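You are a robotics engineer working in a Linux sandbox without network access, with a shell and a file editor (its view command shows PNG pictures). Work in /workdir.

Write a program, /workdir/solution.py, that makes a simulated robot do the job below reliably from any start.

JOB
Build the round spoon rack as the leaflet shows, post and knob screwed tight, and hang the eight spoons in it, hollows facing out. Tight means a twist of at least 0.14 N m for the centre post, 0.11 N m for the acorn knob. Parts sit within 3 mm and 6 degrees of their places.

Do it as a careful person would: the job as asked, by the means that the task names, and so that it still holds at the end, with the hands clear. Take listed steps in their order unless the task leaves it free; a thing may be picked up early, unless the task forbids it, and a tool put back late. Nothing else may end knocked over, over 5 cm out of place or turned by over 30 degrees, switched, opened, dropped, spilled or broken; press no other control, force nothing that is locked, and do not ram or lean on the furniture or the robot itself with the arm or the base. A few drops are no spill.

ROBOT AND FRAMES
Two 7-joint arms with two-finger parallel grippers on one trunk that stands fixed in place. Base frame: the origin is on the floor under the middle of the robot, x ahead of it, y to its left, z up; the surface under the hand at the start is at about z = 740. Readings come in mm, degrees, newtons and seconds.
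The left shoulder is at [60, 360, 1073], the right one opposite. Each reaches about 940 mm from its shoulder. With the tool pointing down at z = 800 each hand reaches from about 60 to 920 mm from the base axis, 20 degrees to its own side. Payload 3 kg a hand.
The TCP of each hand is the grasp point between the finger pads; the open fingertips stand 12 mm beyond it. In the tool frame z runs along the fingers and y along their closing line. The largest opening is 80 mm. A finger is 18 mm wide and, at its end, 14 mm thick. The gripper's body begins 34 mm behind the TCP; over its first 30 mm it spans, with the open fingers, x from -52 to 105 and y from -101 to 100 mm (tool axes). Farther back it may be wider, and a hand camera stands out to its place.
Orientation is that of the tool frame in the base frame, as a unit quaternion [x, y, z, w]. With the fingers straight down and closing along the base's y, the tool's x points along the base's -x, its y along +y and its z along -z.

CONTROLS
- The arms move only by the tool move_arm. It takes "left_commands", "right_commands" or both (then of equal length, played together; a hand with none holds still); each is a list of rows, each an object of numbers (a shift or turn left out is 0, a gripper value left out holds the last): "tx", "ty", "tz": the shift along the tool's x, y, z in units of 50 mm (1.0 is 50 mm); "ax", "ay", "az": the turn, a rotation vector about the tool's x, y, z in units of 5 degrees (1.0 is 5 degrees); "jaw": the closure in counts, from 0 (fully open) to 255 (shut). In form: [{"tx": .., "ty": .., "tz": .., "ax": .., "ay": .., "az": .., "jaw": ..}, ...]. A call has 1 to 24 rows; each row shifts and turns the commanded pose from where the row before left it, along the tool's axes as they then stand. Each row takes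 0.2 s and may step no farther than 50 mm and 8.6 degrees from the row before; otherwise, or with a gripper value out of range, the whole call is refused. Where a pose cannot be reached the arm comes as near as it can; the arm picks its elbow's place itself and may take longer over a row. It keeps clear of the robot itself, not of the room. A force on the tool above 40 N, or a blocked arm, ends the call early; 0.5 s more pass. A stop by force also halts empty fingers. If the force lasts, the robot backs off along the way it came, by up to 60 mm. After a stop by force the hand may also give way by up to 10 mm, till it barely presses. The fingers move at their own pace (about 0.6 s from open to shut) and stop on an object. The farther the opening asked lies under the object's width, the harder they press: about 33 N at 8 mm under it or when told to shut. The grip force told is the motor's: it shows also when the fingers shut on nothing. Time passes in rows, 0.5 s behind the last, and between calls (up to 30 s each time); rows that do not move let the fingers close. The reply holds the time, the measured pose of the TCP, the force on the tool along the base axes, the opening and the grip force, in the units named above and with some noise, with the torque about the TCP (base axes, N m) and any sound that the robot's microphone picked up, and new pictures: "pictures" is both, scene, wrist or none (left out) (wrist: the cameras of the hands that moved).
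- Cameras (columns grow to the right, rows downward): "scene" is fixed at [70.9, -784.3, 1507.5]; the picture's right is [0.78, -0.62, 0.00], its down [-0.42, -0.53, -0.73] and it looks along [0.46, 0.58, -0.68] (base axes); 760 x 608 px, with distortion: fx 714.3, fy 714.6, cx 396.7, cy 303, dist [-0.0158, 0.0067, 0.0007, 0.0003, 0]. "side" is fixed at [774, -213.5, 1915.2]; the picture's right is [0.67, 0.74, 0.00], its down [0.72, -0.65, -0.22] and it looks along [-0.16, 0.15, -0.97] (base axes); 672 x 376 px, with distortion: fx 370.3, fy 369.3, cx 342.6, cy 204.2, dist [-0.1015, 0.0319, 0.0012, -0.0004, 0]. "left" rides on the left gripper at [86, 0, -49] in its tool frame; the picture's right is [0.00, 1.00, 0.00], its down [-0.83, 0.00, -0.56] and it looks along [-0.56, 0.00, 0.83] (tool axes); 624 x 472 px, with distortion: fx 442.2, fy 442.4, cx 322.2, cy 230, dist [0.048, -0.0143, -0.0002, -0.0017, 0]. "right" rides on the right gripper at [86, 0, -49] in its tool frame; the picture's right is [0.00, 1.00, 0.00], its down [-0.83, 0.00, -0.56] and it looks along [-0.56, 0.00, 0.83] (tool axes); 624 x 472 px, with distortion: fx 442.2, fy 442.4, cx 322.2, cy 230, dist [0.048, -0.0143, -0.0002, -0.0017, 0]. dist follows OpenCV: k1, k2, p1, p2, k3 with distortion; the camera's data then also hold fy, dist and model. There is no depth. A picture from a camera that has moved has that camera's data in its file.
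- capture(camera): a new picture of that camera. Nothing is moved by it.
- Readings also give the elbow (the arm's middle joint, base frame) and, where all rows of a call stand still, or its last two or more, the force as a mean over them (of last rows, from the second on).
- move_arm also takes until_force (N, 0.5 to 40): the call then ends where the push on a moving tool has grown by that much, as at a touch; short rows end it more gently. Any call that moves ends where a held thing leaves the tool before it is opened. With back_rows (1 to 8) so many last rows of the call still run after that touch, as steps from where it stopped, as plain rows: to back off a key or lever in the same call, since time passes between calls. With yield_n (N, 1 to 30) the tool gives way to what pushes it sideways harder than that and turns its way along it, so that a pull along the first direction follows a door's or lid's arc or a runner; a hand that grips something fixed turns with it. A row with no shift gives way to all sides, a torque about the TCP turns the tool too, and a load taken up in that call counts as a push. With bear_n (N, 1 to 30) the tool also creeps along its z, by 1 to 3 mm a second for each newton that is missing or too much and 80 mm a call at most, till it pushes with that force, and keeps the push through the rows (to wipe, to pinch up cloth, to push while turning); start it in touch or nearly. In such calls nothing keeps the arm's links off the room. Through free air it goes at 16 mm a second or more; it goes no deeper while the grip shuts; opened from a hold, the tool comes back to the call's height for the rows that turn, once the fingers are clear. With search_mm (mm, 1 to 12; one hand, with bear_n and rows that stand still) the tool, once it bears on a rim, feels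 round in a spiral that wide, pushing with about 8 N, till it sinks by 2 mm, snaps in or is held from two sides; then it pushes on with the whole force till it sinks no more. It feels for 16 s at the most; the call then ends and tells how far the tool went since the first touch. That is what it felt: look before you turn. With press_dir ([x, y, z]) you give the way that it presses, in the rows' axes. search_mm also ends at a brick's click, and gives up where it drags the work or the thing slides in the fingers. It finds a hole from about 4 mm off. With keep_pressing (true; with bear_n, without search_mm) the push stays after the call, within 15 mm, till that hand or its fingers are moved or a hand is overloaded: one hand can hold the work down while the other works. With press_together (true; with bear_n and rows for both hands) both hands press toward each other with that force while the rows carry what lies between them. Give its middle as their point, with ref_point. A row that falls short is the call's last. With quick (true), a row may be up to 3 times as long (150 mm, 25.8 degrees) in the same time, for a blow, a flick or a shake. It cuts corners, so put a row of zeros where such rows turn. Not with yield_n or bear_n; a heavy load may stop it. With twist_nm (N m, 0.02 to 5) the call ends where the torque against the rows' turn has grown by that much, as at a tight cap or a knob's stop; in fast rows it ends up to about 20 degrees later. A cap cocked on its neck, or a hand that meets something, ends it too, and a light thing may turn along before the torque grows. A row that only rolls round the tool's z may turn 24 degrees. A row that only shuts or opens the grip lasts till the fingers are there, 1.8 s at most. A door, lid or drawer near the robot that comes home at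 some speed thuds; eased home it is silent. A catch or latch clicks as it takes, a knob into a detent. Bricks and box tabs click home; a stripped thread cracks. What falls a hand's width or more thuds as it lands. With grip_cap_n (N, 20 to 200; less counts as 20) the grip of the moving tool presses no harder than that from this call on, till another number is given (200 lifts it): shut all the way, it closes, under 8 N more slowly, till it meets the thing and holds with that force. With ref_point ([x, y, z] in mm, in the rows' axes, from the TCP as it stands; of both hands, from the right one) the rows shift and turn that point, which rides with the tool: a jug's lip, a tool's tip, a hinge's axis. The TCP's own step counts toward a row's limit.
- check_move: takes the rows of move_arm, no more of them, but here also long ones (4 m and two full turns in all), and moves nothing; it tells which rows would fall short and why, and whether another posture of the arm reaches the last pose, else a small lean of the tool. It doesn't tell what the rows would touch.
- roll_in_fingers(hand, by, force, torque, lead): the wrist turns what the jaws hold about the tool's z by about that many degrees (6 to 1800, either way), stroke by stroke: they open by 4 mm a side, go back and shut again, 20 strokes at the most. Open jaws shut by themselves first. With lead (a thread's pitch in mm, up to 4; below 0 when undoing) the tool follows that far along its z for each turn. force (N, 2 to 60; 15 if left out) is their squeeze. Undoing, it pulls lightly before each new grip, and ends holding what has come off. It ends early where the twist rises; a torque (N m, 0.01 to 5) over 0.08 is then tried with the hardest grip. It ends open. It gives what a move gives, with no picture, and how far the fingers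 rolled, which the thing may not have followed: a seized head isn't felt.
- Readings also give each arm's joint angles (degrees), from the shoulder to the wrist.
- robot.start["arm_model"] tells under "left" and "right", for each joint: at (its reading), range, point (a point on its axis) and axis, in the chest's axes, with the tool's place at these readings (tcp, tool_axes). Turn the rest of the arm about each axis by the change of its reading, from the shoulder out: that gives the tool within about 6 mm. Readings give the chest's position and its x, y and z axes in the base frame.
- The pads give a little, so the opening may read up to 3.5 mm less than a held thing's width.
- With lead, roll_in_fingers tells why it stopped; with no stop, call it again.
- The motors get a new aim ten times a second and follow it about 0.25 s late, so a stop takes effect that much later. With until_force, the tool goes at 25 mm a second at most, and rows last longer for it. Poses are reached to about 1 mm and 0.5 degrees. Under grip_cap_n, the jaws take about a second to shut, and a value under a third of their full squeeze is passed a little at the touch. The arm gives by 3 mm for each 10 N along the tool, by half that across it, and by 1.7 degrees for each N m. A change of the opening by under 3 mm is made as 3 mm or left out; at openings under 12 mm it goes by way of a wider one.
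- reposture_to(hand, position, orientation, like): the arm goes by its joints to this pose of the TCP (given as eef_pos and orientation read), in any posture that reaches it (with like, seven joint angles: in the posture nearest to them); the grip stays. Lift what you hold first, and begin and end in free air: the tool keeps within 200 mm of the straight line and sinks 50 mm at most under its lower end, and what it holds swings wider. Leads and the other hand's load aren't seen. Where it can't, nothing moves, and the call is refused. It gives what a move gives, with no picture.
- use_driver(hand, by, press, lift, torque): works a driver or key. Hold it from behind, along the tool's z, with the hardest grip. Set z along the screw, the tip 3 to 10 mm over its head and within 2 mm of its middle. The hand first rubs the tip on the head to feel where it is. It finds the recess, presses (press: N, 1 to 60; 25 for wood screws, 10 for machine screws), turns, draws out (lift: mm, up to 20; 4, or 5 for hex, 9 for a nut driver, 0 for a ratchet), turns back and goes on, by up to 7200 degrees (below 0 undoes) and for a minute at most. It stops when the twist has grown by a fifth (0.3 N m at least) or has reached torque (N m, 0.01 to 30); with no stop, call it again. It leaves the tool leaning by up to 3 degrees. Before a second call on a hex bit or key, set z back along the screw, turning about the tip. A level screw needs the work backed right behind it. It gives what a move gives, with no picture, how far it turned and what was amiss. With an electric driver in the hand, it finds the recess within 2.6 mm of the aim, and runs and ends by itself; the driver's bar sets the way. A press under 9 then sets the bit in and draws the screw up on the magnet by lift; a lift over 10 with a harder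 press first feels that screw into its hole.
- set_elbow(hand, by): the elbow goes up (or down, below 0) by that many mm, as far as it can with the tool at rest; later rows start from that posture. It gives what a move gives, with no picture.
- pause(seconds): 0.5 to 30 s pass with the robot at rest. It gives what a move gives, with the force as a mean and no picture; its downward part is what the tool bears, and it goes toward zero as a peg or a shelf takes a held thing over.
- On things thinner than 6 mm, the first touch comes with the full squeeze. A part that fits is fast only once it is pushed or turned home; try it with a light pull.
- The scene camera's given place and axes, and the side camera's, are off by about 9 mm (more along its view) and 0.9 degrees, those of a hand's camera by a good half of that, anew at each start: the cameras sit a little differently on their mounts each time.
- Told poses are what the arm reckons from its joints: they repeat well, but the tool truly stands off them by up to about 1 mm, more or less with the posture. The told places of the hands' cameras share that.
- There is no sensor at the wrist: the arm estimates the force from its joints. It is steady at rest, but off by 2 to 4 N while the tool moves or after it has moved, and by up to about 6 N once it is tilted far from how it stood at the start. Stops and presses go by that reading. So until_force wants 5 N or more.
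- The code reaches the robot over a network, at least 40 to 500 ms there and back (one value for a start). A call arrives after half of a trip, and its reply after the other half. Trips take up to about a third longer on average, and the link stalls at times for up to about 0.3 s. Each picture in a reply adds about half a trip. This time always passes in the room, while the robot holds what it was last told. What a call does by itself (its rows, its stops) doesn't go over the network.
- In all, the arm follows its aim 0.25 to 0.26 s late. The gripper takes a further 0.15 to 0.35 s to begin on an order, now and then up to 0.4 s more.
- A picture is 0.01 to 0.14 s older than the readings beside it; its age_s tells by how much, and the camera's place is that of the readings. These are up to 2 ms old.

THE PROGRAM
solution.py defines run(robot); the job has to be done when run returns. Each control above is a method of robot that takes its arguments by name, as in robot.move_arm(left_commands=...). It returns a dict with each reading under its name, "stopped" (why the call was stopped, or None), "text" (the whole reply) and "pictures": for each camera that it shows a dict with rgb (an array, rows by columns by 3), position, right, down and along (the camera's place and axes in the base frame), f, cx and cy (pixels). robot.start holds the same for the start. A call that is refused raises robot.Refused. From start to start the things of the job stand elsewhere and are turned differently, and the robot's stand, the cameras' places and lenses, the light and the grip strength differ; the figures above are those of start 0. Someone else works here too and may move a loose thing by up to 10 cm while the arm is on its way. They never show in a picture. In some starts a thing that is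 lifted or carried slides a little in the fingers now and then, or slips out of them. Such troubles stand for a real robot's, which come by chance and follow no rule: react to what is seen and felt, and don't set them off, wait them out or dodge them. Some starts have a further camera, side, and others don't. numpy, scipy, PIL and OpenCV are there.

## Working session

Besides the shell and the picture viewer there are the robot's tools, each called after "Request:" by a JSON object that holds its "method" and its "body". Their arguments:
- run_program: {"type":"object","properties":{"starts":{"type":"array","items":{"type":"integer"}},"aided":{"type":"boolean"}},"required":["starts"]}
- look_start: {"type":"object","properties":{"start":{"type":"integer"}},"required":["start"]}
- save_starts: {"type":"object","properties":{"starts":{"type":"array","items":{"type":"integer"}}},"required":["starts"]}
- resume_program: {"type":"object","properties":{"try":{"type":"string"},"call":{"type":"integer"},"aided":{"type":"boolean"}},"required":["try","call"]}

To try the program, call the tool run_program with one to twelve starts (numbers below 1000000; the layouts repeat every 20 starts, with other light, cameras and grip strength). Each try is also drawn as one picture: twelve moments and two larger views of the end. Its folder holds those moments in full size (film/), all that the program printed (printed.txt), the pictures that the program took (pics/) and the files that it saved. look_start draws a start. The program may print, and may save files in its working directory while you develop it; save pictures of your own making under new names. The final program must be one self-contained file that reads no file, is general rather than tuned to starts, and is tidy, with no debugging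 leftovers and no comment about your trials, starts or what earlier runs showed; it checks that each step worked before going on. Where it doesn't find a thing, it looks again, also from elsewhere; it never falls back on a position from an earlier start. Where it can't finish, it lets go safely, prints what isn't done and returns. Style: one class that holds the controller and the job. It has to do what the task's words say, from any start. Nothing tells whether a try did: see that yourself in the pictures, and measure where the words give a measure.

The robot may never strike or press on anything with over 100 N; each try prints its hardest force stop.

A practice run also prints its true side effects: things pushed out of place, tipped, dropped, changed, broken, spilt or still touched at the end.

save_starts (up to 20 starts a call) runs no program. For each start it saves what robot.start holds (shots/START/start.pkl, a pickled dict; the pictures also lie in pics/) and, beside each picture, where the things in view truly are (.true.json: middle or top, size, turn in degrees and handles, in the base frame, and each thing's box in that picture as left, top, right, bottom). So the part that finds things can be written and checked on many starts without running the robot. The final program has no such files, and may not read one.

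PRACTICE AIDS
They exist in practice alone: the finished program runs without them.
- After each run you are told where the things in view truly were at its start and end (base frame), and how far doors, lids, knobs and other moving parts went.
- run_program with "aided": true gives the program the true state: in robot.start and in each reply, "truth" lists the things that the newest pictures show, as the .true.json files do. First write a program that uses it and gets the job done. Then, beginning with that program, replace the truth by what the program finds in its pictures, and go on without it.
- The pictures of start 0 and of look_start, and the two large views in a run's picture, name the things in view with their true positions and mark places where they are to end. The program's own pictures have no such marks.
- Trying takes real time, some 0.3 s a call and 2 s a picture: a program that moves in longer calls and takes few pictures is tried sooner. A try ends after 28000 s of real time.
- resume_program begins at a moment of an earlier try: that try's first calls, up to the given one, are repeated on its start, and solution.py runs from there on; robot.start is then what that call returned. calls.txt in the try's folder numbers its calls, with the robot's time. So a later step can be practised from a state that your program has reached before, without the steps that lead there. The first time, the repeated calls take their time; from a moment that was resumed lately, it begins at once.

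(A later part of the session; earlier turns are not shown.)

```bash
cd /workdir && cat src/10_geom.py src/20_vision.py
```

```text
# ---------------------------------------------------------------- geometry and the arms

def turn(axis, degrees):
    return Rotation.from_rotvec(np.multiply.outer(degrees, axis), degrees=True).as_matrix()


def unit(vector):
    return vector / np.linalg.norm(vector, axis=-1, keepdims=True)


def length(vector):
    return np.linalg.norm(vector, axis=-1)


def toward(heading):
    return turn(Z, heading)[..., 0]


def heading_of(vector):
    return np.degrees(np.arctan2(vector[..., 1], vector[..., 0]))


def wrapped(angle, period=360.0):
    return (angle + period / 2) % period - period / 2


def ring(radius, count, first=0.0):
    return radius * toward(first + np.arange(count) * 360.0 / count)


def placed(points, pose):
    return points @ pose[1].T + pose[0]


def chained(frame, pose):
    return placed(pose[0], frame), frame[1] @ pose[1]


def relative(frame, pose):
    return (pose[0] - frame[0]) @ frame[1], frame[1].T @ pose[1]


def tilt_of(axes):
    return np.degrees(np.arccos(np.clip(axes[2, 2], -1, 1)))


def facing(heading, lean=0.0):
    """Tool axes with the fingers down and the camera looking toward the heading.

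    A lean of PLUMB points the camera straight down, one of -90 the fingers along the heading.
    """
    return turn(Z, heading) @ turn(Y, lean) @ np.diag([-1.0, 1.0, -1.0])


def viewpoint(target, distance, heading, lean):
    """The tool pose at which the hand camera has the target in the middle of its picture."""
    axes = facing(heading, lean)
    return target - axes @ (LENS + distance * turn(Y, -PLUMB) @ Z), axes


def rows_of(steps):
    """Rows for steps (shift, turn) in the tool frame, cut to tenths so that no rounding error piles up."""
    steps = np.diff(np.round(np.cumsum(steps, 0), 1), axis=0, prepend=0) / [50, 50, 50, 5, 5, 5]
    return [dict(zip(("tx", "ty", "tz", "ax", "ay", "az"), step)) for step in steps.tolist()]


def read_arm(start, hand):
    """The arm's joints in the base frame, with balls (link, centre, radius) that cover it."""
    model = start["arm_model"][hand]
    chest, frame = np.array(start["chest position"]), np.array(start["chest axes"])
    point, axis = np.array(model["point"]) @ frame + chest, unit(np.array(model["axis"]) @ frame)
    tcp = np.array(model["tcp"]) @ frame + chest
    tool = Rotation.from_matrix((np.array(model["tool_axes"]) @ frame).T).as_matrix()
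    fore = axis[4] * np.sign(axis[4] @ (point[4] - point[3]))
    balls = [(2, point[1] + share * (point[2] - point[1]), 70) for share in (0.5, 0.75, 1)]
    balls += [(4, point[4] - back * fore, 62) for back in (384, 320, 260, 200)]
    for side in (-1, 1):
        balls.append((2, point[3] + side * 45 * axis[3], 65))
        balls += [(4, point[4] - back * fore + side * out * axis[5], radius)
                  for back, out, radius in ((150, 45, 55), (80, 72, 50), (0, 72, 58))]
    balls.append((5, point[4], 55))
    balls += [(5, tcp - back * tool[:, 2], 50) for back in (190, 240)]
    across = np.linspace(-82, 82, 9)
    hand_balls = [(0, y, -55, 22) for y in across] + [(x, y, -78, 22) for x in (-10, 10) for y in across]
    hand_balls += [(0, 0, -130, 48), (0, -62, -128, 32), (0, 62, -128, 32), (-36, 0, -58, 22), (-36, 0, -80, 22),
                   (93, 0, -59, 21), (68, 0, -80, 12), (46, 0, -97, 12)]
    balls += [(6, tcp + tool @ ball[:3], ball[3]) for ball in hand_balls]
    link, centre, radius = map(np.array, zip(*balls))
    low, high = np.array(model["range"]).T
    return Record(at=np.array(model["at"]), low=low, high=high, point=point, axis=axis, tcp=tcp, tool=tool,
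                  link=link, centre=centre, radius=radius)


def link_moves(arm, postures):
    """How each of the seven links is turned and shifted in each posture, against the model."""
    axes, shift, moves = np.eye(3), np.zeros(3), []
    for joint in range(7):
        step = turn(arm.axis[joint], postures[:, joint] - arm.at[joint])
        shift = shift + (axes @ (arm.point[joint] - step @ arm.point[joint])[..., None])[..., 0]
        axes = axes @ step
        moves.append((axes, shift))
    return (np.stack(part, 1) for part in zip(*moves))


def tool_poses(arm, postures):
    axes, shift = link_moves(arm, postures)
    return axes[:, 6] @ arm.tcp + shift[:, 6], axes[:, 6] @ arm.tool


def body_balls(arm, postures, extra=()):
    """Centres (posture, ball, xyz) and radii of the arm's balls and of more in the tool frame."""
    extra = np.reshape(extra, (-1, 4))
    link = np.r_[arm.link, np.full(len(extra), 6)]
    centre = np.r_[arm.centre, arm.tcp + extra[:, :3] @ arm.tool.T]
    axes, shift = link_moves(arm, postures)
    return (axes[:, link] @ centre[..., None])[..., 0] + shift[:, link], np.r_[arm.radius, extra[:, 3]]


def solve_postures(arm, positions, orientations, postures, steps, ease=0.0):
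    """Damped least squares from the given postures; ease draws the joints off their limits."""
    middle, half = (arm.low + arm.high) / 2, (arm.high - arm.low) / 2
    for step in range(steps + 1):
        axes, shift = link_moves(arm, postures)
        tcp = axes[:, 6] @ arm.tcp + shift[:, 6]
        twist = Rotation.from_matrix(orientations @ (axes[:, 6] @ arm.tool).swapaxes(1, 2)).as_rotvec()
        error = np.c_[(positions - tcp) / 300, twist]
        if step == steps:
            return postures, 300 * length(error)
        joints = (axes @ arm.axis[..., None])[..., 0]
        levers = tcp[:, None] - (axes @ arm.point[..., None])[..., 0] - shift
        gain = np.concatenate([np.cross(joints, levers) / 300, joints], 2)
        inverse = gain @ np.linalg.inv(gain.swapaxes(1, 2) @ gain + 1e-3 * np.eye(6))
        change = inverse @ error[..., None]
        if ease and step < steps - 6:
            used = (postures - middle) / half
            wish = -ease * (3 * used ** 7 * [1, 1, 1, 0.1, 1, 1, 1] + 0.15 * used * [1, 0, 1, 0, 1, 0, 0])[..., None]
            change += wish - inverse @ (gain.swapaxes(1, 2) @ wish)
        change *= np.minimum(1, 0.4 / (np.abs(change).max(1, keepdims=True) + 1e-9))
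        postures = np.clip(postures + np.degrees(change[..., 0]), arm.low, arm.high)


def box(centre, half, axes=np.eye(3), rounding=0.0):
    return Record(centre=np.array(centre, float), half=np.array(half, float), axes=axes, rounding=rounding)


def drum(place, radius, bottom, top):
    return box([place[0], place[1], (bottom + top) / 2], [0, 0, (top - bottom) / 2], rounding=radius)


def distance_to(solid, points):
    beyond = np.abs((points - solid.centre) @ solid.axes) - solid.half
    around = length(np.maximum(beyond[..., :2], 0)) - solid.rounding
    return np.hypot(np.maximum(around, 0), np.maximum(beyond[..., 2], 0))


# ---------------------------------------------------------------- pictures

def ramp(value, low, high):
    return np.clip((value - low) / (high - low), 0, 1)


def table_colour(pictures):
    """The colour of the table top: the bluest large area of the pictures."""
    colours = np.concatenate([cv2.blur(p["rgb"], (5, 5))[::6, ::6].reshape(-1, 3) for p in pictures]) + 4.0
    blueness = colours[:, 2] / colours[:, 0]
    return np.median(colours[blueness > np.percentile(blueness, 60)], 0)


def place_camera(picture, mount):
    """The camera of a picture; mount (shift and turn in its own axes) corrects the told place."""
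    axes = Rotation.from_matrix(np.array([picture["right"], picture["down"], picture["along"]]).T).as_matrix()
    matrix = np.array([[picture["f"], 0, picture["cx"]], [0, picture["fy"], picture["cy"]], [0, 0, 1]])
    return Record(picture=picture, matrix=matrix, dist=np.array(picture["dist"], float),
                  position=picture["position"] + axes @ mount[:3], axes=axes @ turn(mount[3:], 1))


def read_view(picture, mount, table, rack=None):
    """A camera with its picture's colours, taken against the table's, down to the fingertips."""
    view = place_camera(picture, mount)
    view.screens = [(rack[0] + height * Z, radius) for height, radius in RACK_DISCS] if rack else []
    told = place_camera(picture, np.zeros(6))
    tool = told.axes @ np.array([Y, -X, Z]) @ turn(Y, PLUMB)
    rows = int(project(view, told.position + tool @ ([9, 0, 12] - LENS))[1]) - 6
    colour = ((cv2.GaussianBlur(picture["rgb"].astype(np.float32), (0, 0), 0.8) + 4) / table)[:rows]
    bare = colour[..., 0] < 1.17 * colour[..., 2]
    if bare.mean() > 0.15:
        colour /= np.median(colour[bare][::7], 0)
    red, green, blue = np.log(colour).transpose(2, 0, 1)
    wood, hue = ramp(red - blue, 0.5, 0.7), red - 2 * green + blue
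    view.colour = colour.astype(np.float32)
    view.shades = {name: shade.astype(np.float32) for name, shade in dict(
        wood=wood, red=wood * ramp(hue, 0.02, 0.1), pale=wood * ramp(hue, 0.15, 0.05) * ramp(red, -0.15, 0.15),
        table=ramp(red - blue, 0.3, 0.15), solid=ramp(red - blue, 0.15, 0.3)).items()}
    return view


def project(view, points):
    local = (points - view.position) @ view.axes
    x, y = np.moveaxis(local[..., :2] / np.maximum(local[..., 2:], 1), -1, 0)
    k1, k2, p1, p2, _ = view.dist
    r2 = np.minimum(x * x + y * y, 2)
    swell = 1 + k1 * r2 + k2 * r2 * r2
    bent = np.stack([x * swell + 2 * p1 * x * y + p2 * (r2 + 2 * x * x),
                     y * swell + 2 * p2 * x * y + p1 * (r2 + 2 * y * y)], -1)
    return bent * np.diag(view.matrix)[:2] + view.matrix[:2, 2]


def on_level(view, pixels, height):
    """Where the rays through pixels meet a level plane."""
    if not len(pixels):
        return np.zeros((0, 3))
    flat = cv2.undistortPoints(np.array(pixels, float).reshape(-1, 1, 2), view.matrix, view.dist)[:, 0]
    rays = np.c_[flat, np.ones(len(flat))] @ view.axes.T
    return view.position + rays * ((height - view.position[2]) / rays[:, 2:])


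def pixels_per_mm(view, points):
    return view.matrix[0, 0] / np.maximum((points - view.position) @ view.axes[:, 2], 30)


def in_sight(view, pixels, margin=3):
    return np.all((pixels >= margin) & (pixels < np.array(view.colour.shape[1::-1]) - margin), -1)


def screened(view, points):
    """Whether the rack stands between the camera and each of the points on the table."""
    rays = view.position - points
    return sum((length(points + rays * (centre[2] - points[..., 2:]) / rays[..., 2:] - centre) < radius
                for centre, radius in view.screens), np.zeros(points.shape[:-1])) > 0


def sample(image, pixels):
    grid = np.float32(pixels).reshape(len(pixels), -1, 2)
    values = cv2.remap(image, grid, None, cv2.INTER_LINEAR, borderMode=cv2.BORDER_REPLICATE)
    return values.reshape(pixels.shape[:-1] + image.shape[2:])


def disc(radius):
    return cv2.getStructuringElement(cv2.MORPH_ELLIPSE, (2 * int(radius) + 1,) * 2)


# ---------------------------------------------------------------- finding parts

def level_grid(middle, height, reach, cell):
    steps = [np.arange(-extent, extent + cell, cell) for extent in np.broadcast_to(reach, 2)]
    return np.stack(np.broadcast_arrays(middle[0] + steps[0][:, None], middle[1] + steps[1], height), -1)


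GROUND = level_grid(WORKSPACE, TABLE, EXTENT, CELL)


def on_ground(chart, points):
    return ndimage.map_coordinates(chart, (points - GROUND[0, 0]).T[:2] / CELL, order=0, mode="nearest")


def level_maps(views, places):
    """The shades at the places of a level grid, each from the view that sees it most steeply."""
    slant = np.full(places.shape[:2], 1.5)
    maps = {name: np.zeros(slant.shape, np.float32) for name in views[0].shades}
    for view in views:
        pixels, rays = project(view, places), view.position - places
        own = length(rays[..., :2]) / np.abs(rays[..., 2])
        better = in_sight(view, pixels) & (own < slant) & ~screened(view, places)
        slant[better] = own[better]
        for name, shade in view.shades.items():
            maps[name][better] = sample(shade, pixels)[better]
    return maps


def candidates(shape, views, rests, middle, reach, taken=()):
    """Poses around the middle, outside the taken solids, in which the part's shape from above matches the views."""
    cell = 2.0 if shape.radius < 20 else 3.0
    level = placed(shape.middle, (rests[0][0] * Z, rests[0][1]))[2]
    size = int(max(length(((piece - shape.middle) @ rests[0][1].T)[:, :2]).max() for piece in shape.pieces) / cell) + 6
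    places = level_grid(middle, level, np.add(reach, size * cell), cell)
    maps = level_maps(views, places)
    own = maps[shape.shade]
    around = maps["table"] + 0.6 * np.maximum(1 - maps["table"] - own, 0)
    places, found = places[size:-size, size:-size], []
    best, chosen = np.zeros(places.shape[:2]), np.zeros(places.shape[:2], int)
    for number, (_, axes) in enumerate(rests):
        inside = np.zeros((2 * size + 1,) * 2, np.uint8)
        for piece in shape.pieces:
            corners = np.int32(16 * (((piece - shape.middle) @ axes.T)[:, 1::-1] / cell + size))
            cv2.fillConvexPoly(inside, cv2.convexHull(corners), 1, shift=4)
        band = cv2.dilate(inside, disc(3)) - inside
        inside -= cv2.erode(inside, disc(8))
        score = sum(cv2.matchTemplate(shade, np.float32(mask / mask.sum()), cv2.TM_CCORR)
                    for shade, mask in ((own, inside), (around, band))) - 1
        chosen[score > best] = number
        best = np.maximum(best, score)
    for solid, above in product(taken, (0, 10)):
        best[distance_to(solid, places + above * Z) < (14 if shape is SPINDLE and solid.rounding < 20 else 3)] = 0
    while best.max() > 0.25 and len(found) < shape.count + 6:
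        peak = np.unravel_index(best.argmax(), best.shape)
        axes = rests[chosen[peak]][1]
        found.append((places[peak] - axes @ shape.middle, axes))
        best[length(places - places[peak]) < min(2 * shape.radius, 100) + 4] = 0
    return found


def spots(view, mark, scale):
    """Pixels of the spots that look like a mark at so many pixels a mm."""
    sign, radius = mark[0], mark[1] * scale
    colour = cv2.GaussianBlur(view.colour, (0, 0), max(0.4, radius / 5))
    hue = sign * (colour @ np.float32([1, -2, 1])) / cv2.GaussianBlur(colour.mean(2), (0, 0), 2 * radius)
    lift = cv2.morphologyEx(hue, cv2.MORPH_TOPHAT, disc(1.7 * radius + 1))
    peak = cv2.dilate(lift, disc(2 * radius))
    mask = ndimage.binary_fill_holes((lift > 0.45 * peak) & (peak > 0.2))
    _, _, stats, centres = cv2.connectedComponentsWithStats(np.uint8(mask))
    wide, high, area = stats[:, 2:].T
    fitting = (area > 0.6 * radius ** 2) & (area < 9 * radius ** 2) & (area > 0.42 * wide * high)
    return centres[fitting & in_sight(view, centres, 1.3 * radius)]


def nail_pattern(shape, view, height, near, within):
    """The level pose of a wheel that most of the nails in a view agree on, or None."""
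    level = shape.marks[shape.marks[:, 2] == shape.marks[0, 2]]
    top = np.r_[near[:2], height + level[0, 2]]
    seen = on_level(view, spots(view, shape.mark, pixels_per_mm(view, top)), top[2])[:, :2]
    best = 5, None
    for heading in np.arange(0, 45, 1.5):
        votes = (seen[:, None] - (level @ turn(Z, heading).T)[:, :2]).reshape(-1, 2)
        votes = votes[length(votes - near[:2]) < within]
        if len(votes):
            backing = cKDTree(votes).query_ball_point(votes, 2.2, return_length=True)
            if backing.max() > best[0]:
                best = backing.max(), (np.r_[votes[backing.argmax()], height], turn(Z, heading))
    return best[1]


def mark_ties(shape, pose, view, gate):
    """Marks of the part, and the pixels of spots within the gate (mm) of where they should show."""
    points = placed(shape.marks, pose)
    pixels, scale = project(view, points), pixels_per_mm(view, points)
    shown = in_sight(view, pixels, 4) & ((view.position - points) @ pose[1][:, 2 if shape.mark is NAIL else 0] > 0)
    seen = spots(view, shape.mark, np.median(scale[shown])) if shown.any() else []
    if not len(seen):
        return np.zeros((0, 3)), np.zeros((0, 2))
    gaps = cdist(pixels, seen)
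    tied = shown & (gaps.min(1) < gate * scale + 0.5) & (gaps.argmin(0)[gaps.argmin(1)] == np.arange(len(pixels)))
    return shape.marks[tied], seen[gaps.argmin(1)[tied]]


def outline(shape, pose, view):
    """Points of the part that lie on its outline in a view, with their pixels and outward normals."""
    found, walls = [], []
    for piece in shape.pieces:
        pixels = project(view, placed(piece, pose))
        order = cv2.convexHull(np.float32(pixels), returnPoints=False)[:, 0]
        sides = np.roll(pixels[order], -1, 0) - pixels[order]
        normals = sides[:, ::-1] * [1, -1] / (length(sides)[:, None] + 1e-9)
        walls.append((normals, (normals * pixels[order]).sum(1)))
        ends = np.r_[0, np.cumsum(length(sides))]
        side, share = np.divmod(np.interp(np.arange(1, min(ends[-1], 6000), 3), ends, np.arange(len(ends))), 1)
        side, share = side.astype(int), share[:, None]
        found.append(np.c_[piece[order[side]] * (1 - share) + piece[np.roll(order, -1)[side]] * share, normals[side]])
    points, normals = np.hsplit(np.concatenate(found), [3])
    pixels = project(view, placed(points, pose))
    keep = in_sight(view, pixels, 5)
    for wall, offset in walls:
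        keep &= ((pixels + normals) @ wall.T > offset).any(1)
    return points[keep], pixels[keep], normals[keep]


def edge_ties(shape, pose, view, gate):
    """Outline points with their normals and the pixel of the part's edge within the gate (mm) of each."""
    points, pixels, normals = outline(shape, pose, view)
    if not len(points):
        return points, normals, pixels, np.zeros(0)
    reach = max(2.5, gate * np.median(pixels_per_mm(view, placed(points, pose))))
    steps = np.arange(-reach - 2, reach + 2.1, 0.5)
    across = pixels[:, None] + normals[:, None] * steps[:, None]
    colour, shade = sample(view.colour, across), sample(view.shades[shape.shade], across)
    if shape.shade == "wood":
        shade = (shade + sample(view.shades["solid"], across)) / 2
    change = (colour[:, 5:-3] - colour[:, 3:-5]) / colour.mean((1, 2), keepdims=True)
    change = length(change - 0.7 * change.mean(2, keepdims=True))
    # A spindle may stand before its block, which has nearly the same shade.
    beyond = (2 if shape is SPINDLE else 1.2) - shade[:, 8:]
    likely = change * (0.2 + shade[:, :-8]) * beyond / (1 + (steps[4:-4] / reach) ** 2)
    best = steps[4:-4][likely.argmax(1)]
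    weight = (change * (np.abs(steps[4:-4] - best[:, None]) < 1.6)) ** 2 + 1e-12
    offset = (weight * steps[4:-4]).sum(1) / weight.sum(1)
    return points, normals, pixels + normals * offset[:, None], ramp(likely.max(1), 0.01, 0.05)


def adjust(misses, change, scale, trust=1.0):
    """Robust least squares for unknowns that are each expected within about 1 of zero."""
    for _ in range(4):
        miss = misses(change)
        gain = (np.array([misses(change + step) for step in 1e-3 * np.eye(len(change))]) - miss) * 1e3
        weighed = gain * trust / (1 + (miss / scale) ** 2)
        change = change - np.linalg.solve(weighed @ gain.T + 0.2 * np.eye(len(change)), weighed @ miss + 0.2 * change)
    return change


def nudged(pose, change, frame):
    """The pose after a shift along the frame's axes and a turn about them."""
    swing = turn(frame[1] @ change[3:], 1)
    return frame[0] + frame[1] @ change[:3] + swing @ (pose[0] - frame[0]), swing @ pose[1]


def fit(shape, pose, views, play, frame=None, gate=4.0):
    """Moves a pose till the part's marks and outline lie on those in the views.

    play tells how far it may be off, as shifts and turns in the frame. Gives the pose, the number
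    of marks that were met and the share of the outline that was.
    """
    def misses(change):
        at = nudged(pose, change * play, frame)
        return np.concatenate(
            [(project(view, placed(points, at)) - pixels).ravel() for view, points, pixels in marks] +
            [((project(view, placed(points, at)) - pixels) * normals).sum(1)
             for view, points, normals, pixels, _ in lines])

    frame, change = frame or (placed(shape.middle, pose), np.eye(3)), np.zeros(6)
    for width in (gate, gate / 2, min(gate / 2, 1.5), 1.0):
        now = nudged(pose, change * play, frame)
        marks = [(view, *mark_ties(shape, now, view, width)) for view in views]
        lines = [(view, *edge_ties(shape, now, view, width)) for view in views if shape.mark is not NAIL]
        count = 2 * sum(len(tie[1]) for tie in marks)
        sure = np.concatenate([line[4] for line in lines] + [[]])
        scale = np.mean([pixels_per_mm(view, placed(shape.middle, now)) for view in views])
        trust = np.r_[np.ones(count), sure * 25 * len(views) / (len(sure) + 50)]
        change = adjust(misses, change, 0.5 + 0.25 * width * scale, trust)
    miss = np.abs(misses(change))
    return Record(pose=nudged(pose, change * play, frame), marks=(length(miss[:count].reshape(-1, 2)) < 2).sum(),
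                  outline=(sure * (miss[count:] < 0.8 + 0.3 * scale)).sum() / (len(sure) + 5))


def worth(match):
    return match.outline + match.marks / 10


def convincing(shape, match, nails=6):
    """Whether a fit shows the part; pale parts on the table are easily taken for each other."""
    if shape.mark is NAIL:
        return match.marks >= nails
    raised = is_upright(match.pose) and match.pose[0][2] > TABLE + 3
    return match.outline > (0.45 if shape.shade != "pale" else 0.55 if raised else 0.68 if shape is SPOON else 0.75)


def hole_darkness(shape, pose, view):
    """How much less red a wheel is at the places of its holes than between them."""
    spokes = ring(50, 16, 22.5)[:, None] + ring(1.5, 6) + shape.marks[0, 2] * Z
    red = sample(view.colour[..., 0], project(view, placed(spokes, pose))).mean(1)
    return 1 - np.median(red[::2]) / np.median(red[1::2])


def match_lying(shape, pose, view, slack):
    """Fits a spoon or spindle in each way in which it may rest, or else freely, as one that lies across things."""
    def judged(guess, play, rank):
        match = fit(shape, guess, [view], play, gate=5)
        match.worth = worth(match) - 0.2 * (close and shape is SPOON and guess[1][2, 0] > 0) - rank / 25
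        return match

    along, matches = 0.64 * shape.height, []
    point = placed(along * Z, pose)
    close = pixels_per_mm(view, point) > 1.5
    for rank, (height, axes) in enumerate(bed for bed in BEDS[shape.name] if abs(bed[0] - point[2]) < 70):
        axes = turn(Z, bearing(pose)) @ axes
        level = height + along * axes[2, 2]
        place = np.r_[point[:2], level] if close else on_level(view, project(view, point), level)[0]
        matches.append(judged((place - along * axes[:, 2], axes), [6, 6, slack, slack / 4, slack / 4, 5],
                              rank * (1 if close else 3)))
    best = max(matches, key=lambda match: match.worth)
    if 0.3 < best.outline < (0.8 if close else 0.75):
        matches += [judged(guess, [6, 6, 8, 5, 5, 5], 4) for guess in (best.pose, pose)]
    return max(matches, key=lambda match: match.worth)


def match_on_table(shape, pose, view, slack=0.0):
    """Fits a part that rests on the table near a pose; slack is how far the camera may be off."""
    if shape.name in BEDS and not is_upright(pose):
        return match_lying(shape, pose, view, slack)
    if shape.mark is NAIL:
        pose = nail_pattern(shape, view, pose[0][2], pose[0], 25) or pose
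        matches = [fit(shape, (pose[0], pose[1] @ turn(Z, half)), [view], [3, 3, slack, 0, 0, 3]) for half in (0, 22.5)]
        return max(matches, key=lambda match: match.marks + 3 * hole_darkness(shape, match.pose, view))
    return fit(shape, pose, [view], [6, 6, slack, 0, 0, 10 * (shape is BLOCK or not is_upright(pose))], gate=6)


def match_tilted(shape, pose, view, pivot, nudges, play):
    """The best fit of an upright part from guesses (rise, tilt about a place on its axis)."""
    frame = placed(pivot * Z, pose), np.eye(3)
    return max((fit(shape, nudged(pose, np.r_[rise * Z, tilt], frame), [view], play, frame, gate=5)
                for rise, tilt in nudges), key=worth)


def match_nearby(shape, pose, view):
    """The best fit of a part that may be some mm off the pose.

    A spindle may also lean in its hole, and a wheel lie with its rim on something.
    """
    matches = []
    for shift in np.r_[[0 * Z], ring(8, 6)]:
        matches.append(match_on_table(shape, (pose[0] + shift, pose[1]), view))
        if shape.mark is NAIL or worth(matches[-1]) > 0.75 + len(shape.marks) / 10:
            break
    best = tilted = max(matches, key=worth)
    if shape is SPINDLE and is_upright(pose) and best.outline < 0.65:
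        tilted = match_tilted(shape, pose, view, 20, product([2], ring(12, 8)), [4, 4, 1.5, 5, 5, 0])
    elif shape.mark is NAIL and best.marks < len(shape.marks) / 3 + 8:
        nudges = [(rise, tilt) for rise in (6, 14) for tilt in ring(np.degrees(rise / shape.radius), 8)]
        tilted = match_tilted(shape, pose, view, 12, nudges, [4, 4, 5, 3, 3, 3])
    return tilted if worth(tilted) > max(worth(best) + 0.25, 0.75) else best


def match_in_views(shape, pose, views, slack):
    """Fits a part in the view that has it nearest to its middle, or in the next if that goes badly."""
    def off_middle(view):
        return np.abs(2 * project(view, axis) / view.colour.shape[1::-1] - 1).max() + 2 * screened(view, axis).mean()

    axis, matches = placed(np.linspace(0 * Z, shape.height * Z, 5), pose), []
    for view in sorted(views, key=off_middle)[:2]:
        matches.append(match_on_table(shape, pose, view, slack))
        if matches[-1].outline > 0.85 or matches[-1].marks > 20:
            break
    return max(matches, key=worth)


def recognise(shape, poses, views, slack=0.0):
    """Of guessed poses on the table, those that the views bear out, made exact, best first."""
    found = []
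    for match in sorted((match_in_views(shape, pose, views, slack) for pose in poses), key=worth, reverse=True):
        gaps = [length(placed(shape.middle, match.pose) - placed(shape.middle, other)) for other in found]
        if convincing(shape, match) and min(gaps, default=np.inf) > 1.6 * shape.radius:
            found.append(match.pose)
    return found


def alike(shape, pose, other):
    """A wheel's pose turned by whole steps till it is most like the other."""
    steps = np.round(heading_of((pose[1].T @ other[1])[:, 0]) / 45) if shape.mark is NAIL else 0
    return pose[0], pose[1] @ turn(Z, 45 * steps)


def calibrate(shape, poses, sightings, play):
    """The camera's mount from pictures of marks. A sighting is a view and the poses as they seem in it."""
    ties = [(view.picture, number, *mark_ties(shape, pose, view, 1.5))
            for view, seeming in sightings for number, pose in enumerate(seeming) if pose]
    plays = np.array([[5, 5, 12, 1, 1, 1]] + [play] * len(poses))

    def misses(change):
        mount, *nudges = change.reshape(-1, 6) * plays
        moved = [nudged(pose, nudge, (placed(shape.middle, pose), np.eye(3))) for pose, nudge in zip(poses, nudges)]
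        return np.concatenate([(project(place_camera(picture, mount), placed(points, moved[number])) - pixels).ravel()
                               for picture, number, points, pixels in ties] + [[0]])

    change = np.zeros(plays.size)
    for scale in (30, 4, 1):
        change = adjust(misses, change, scale)
    miss = np.abs(misses(change))
    return Record(mount=change[:6] * plays[0], met=(miss < 1.5).sum() // 2, share=(miss < 1.5).mean())
```

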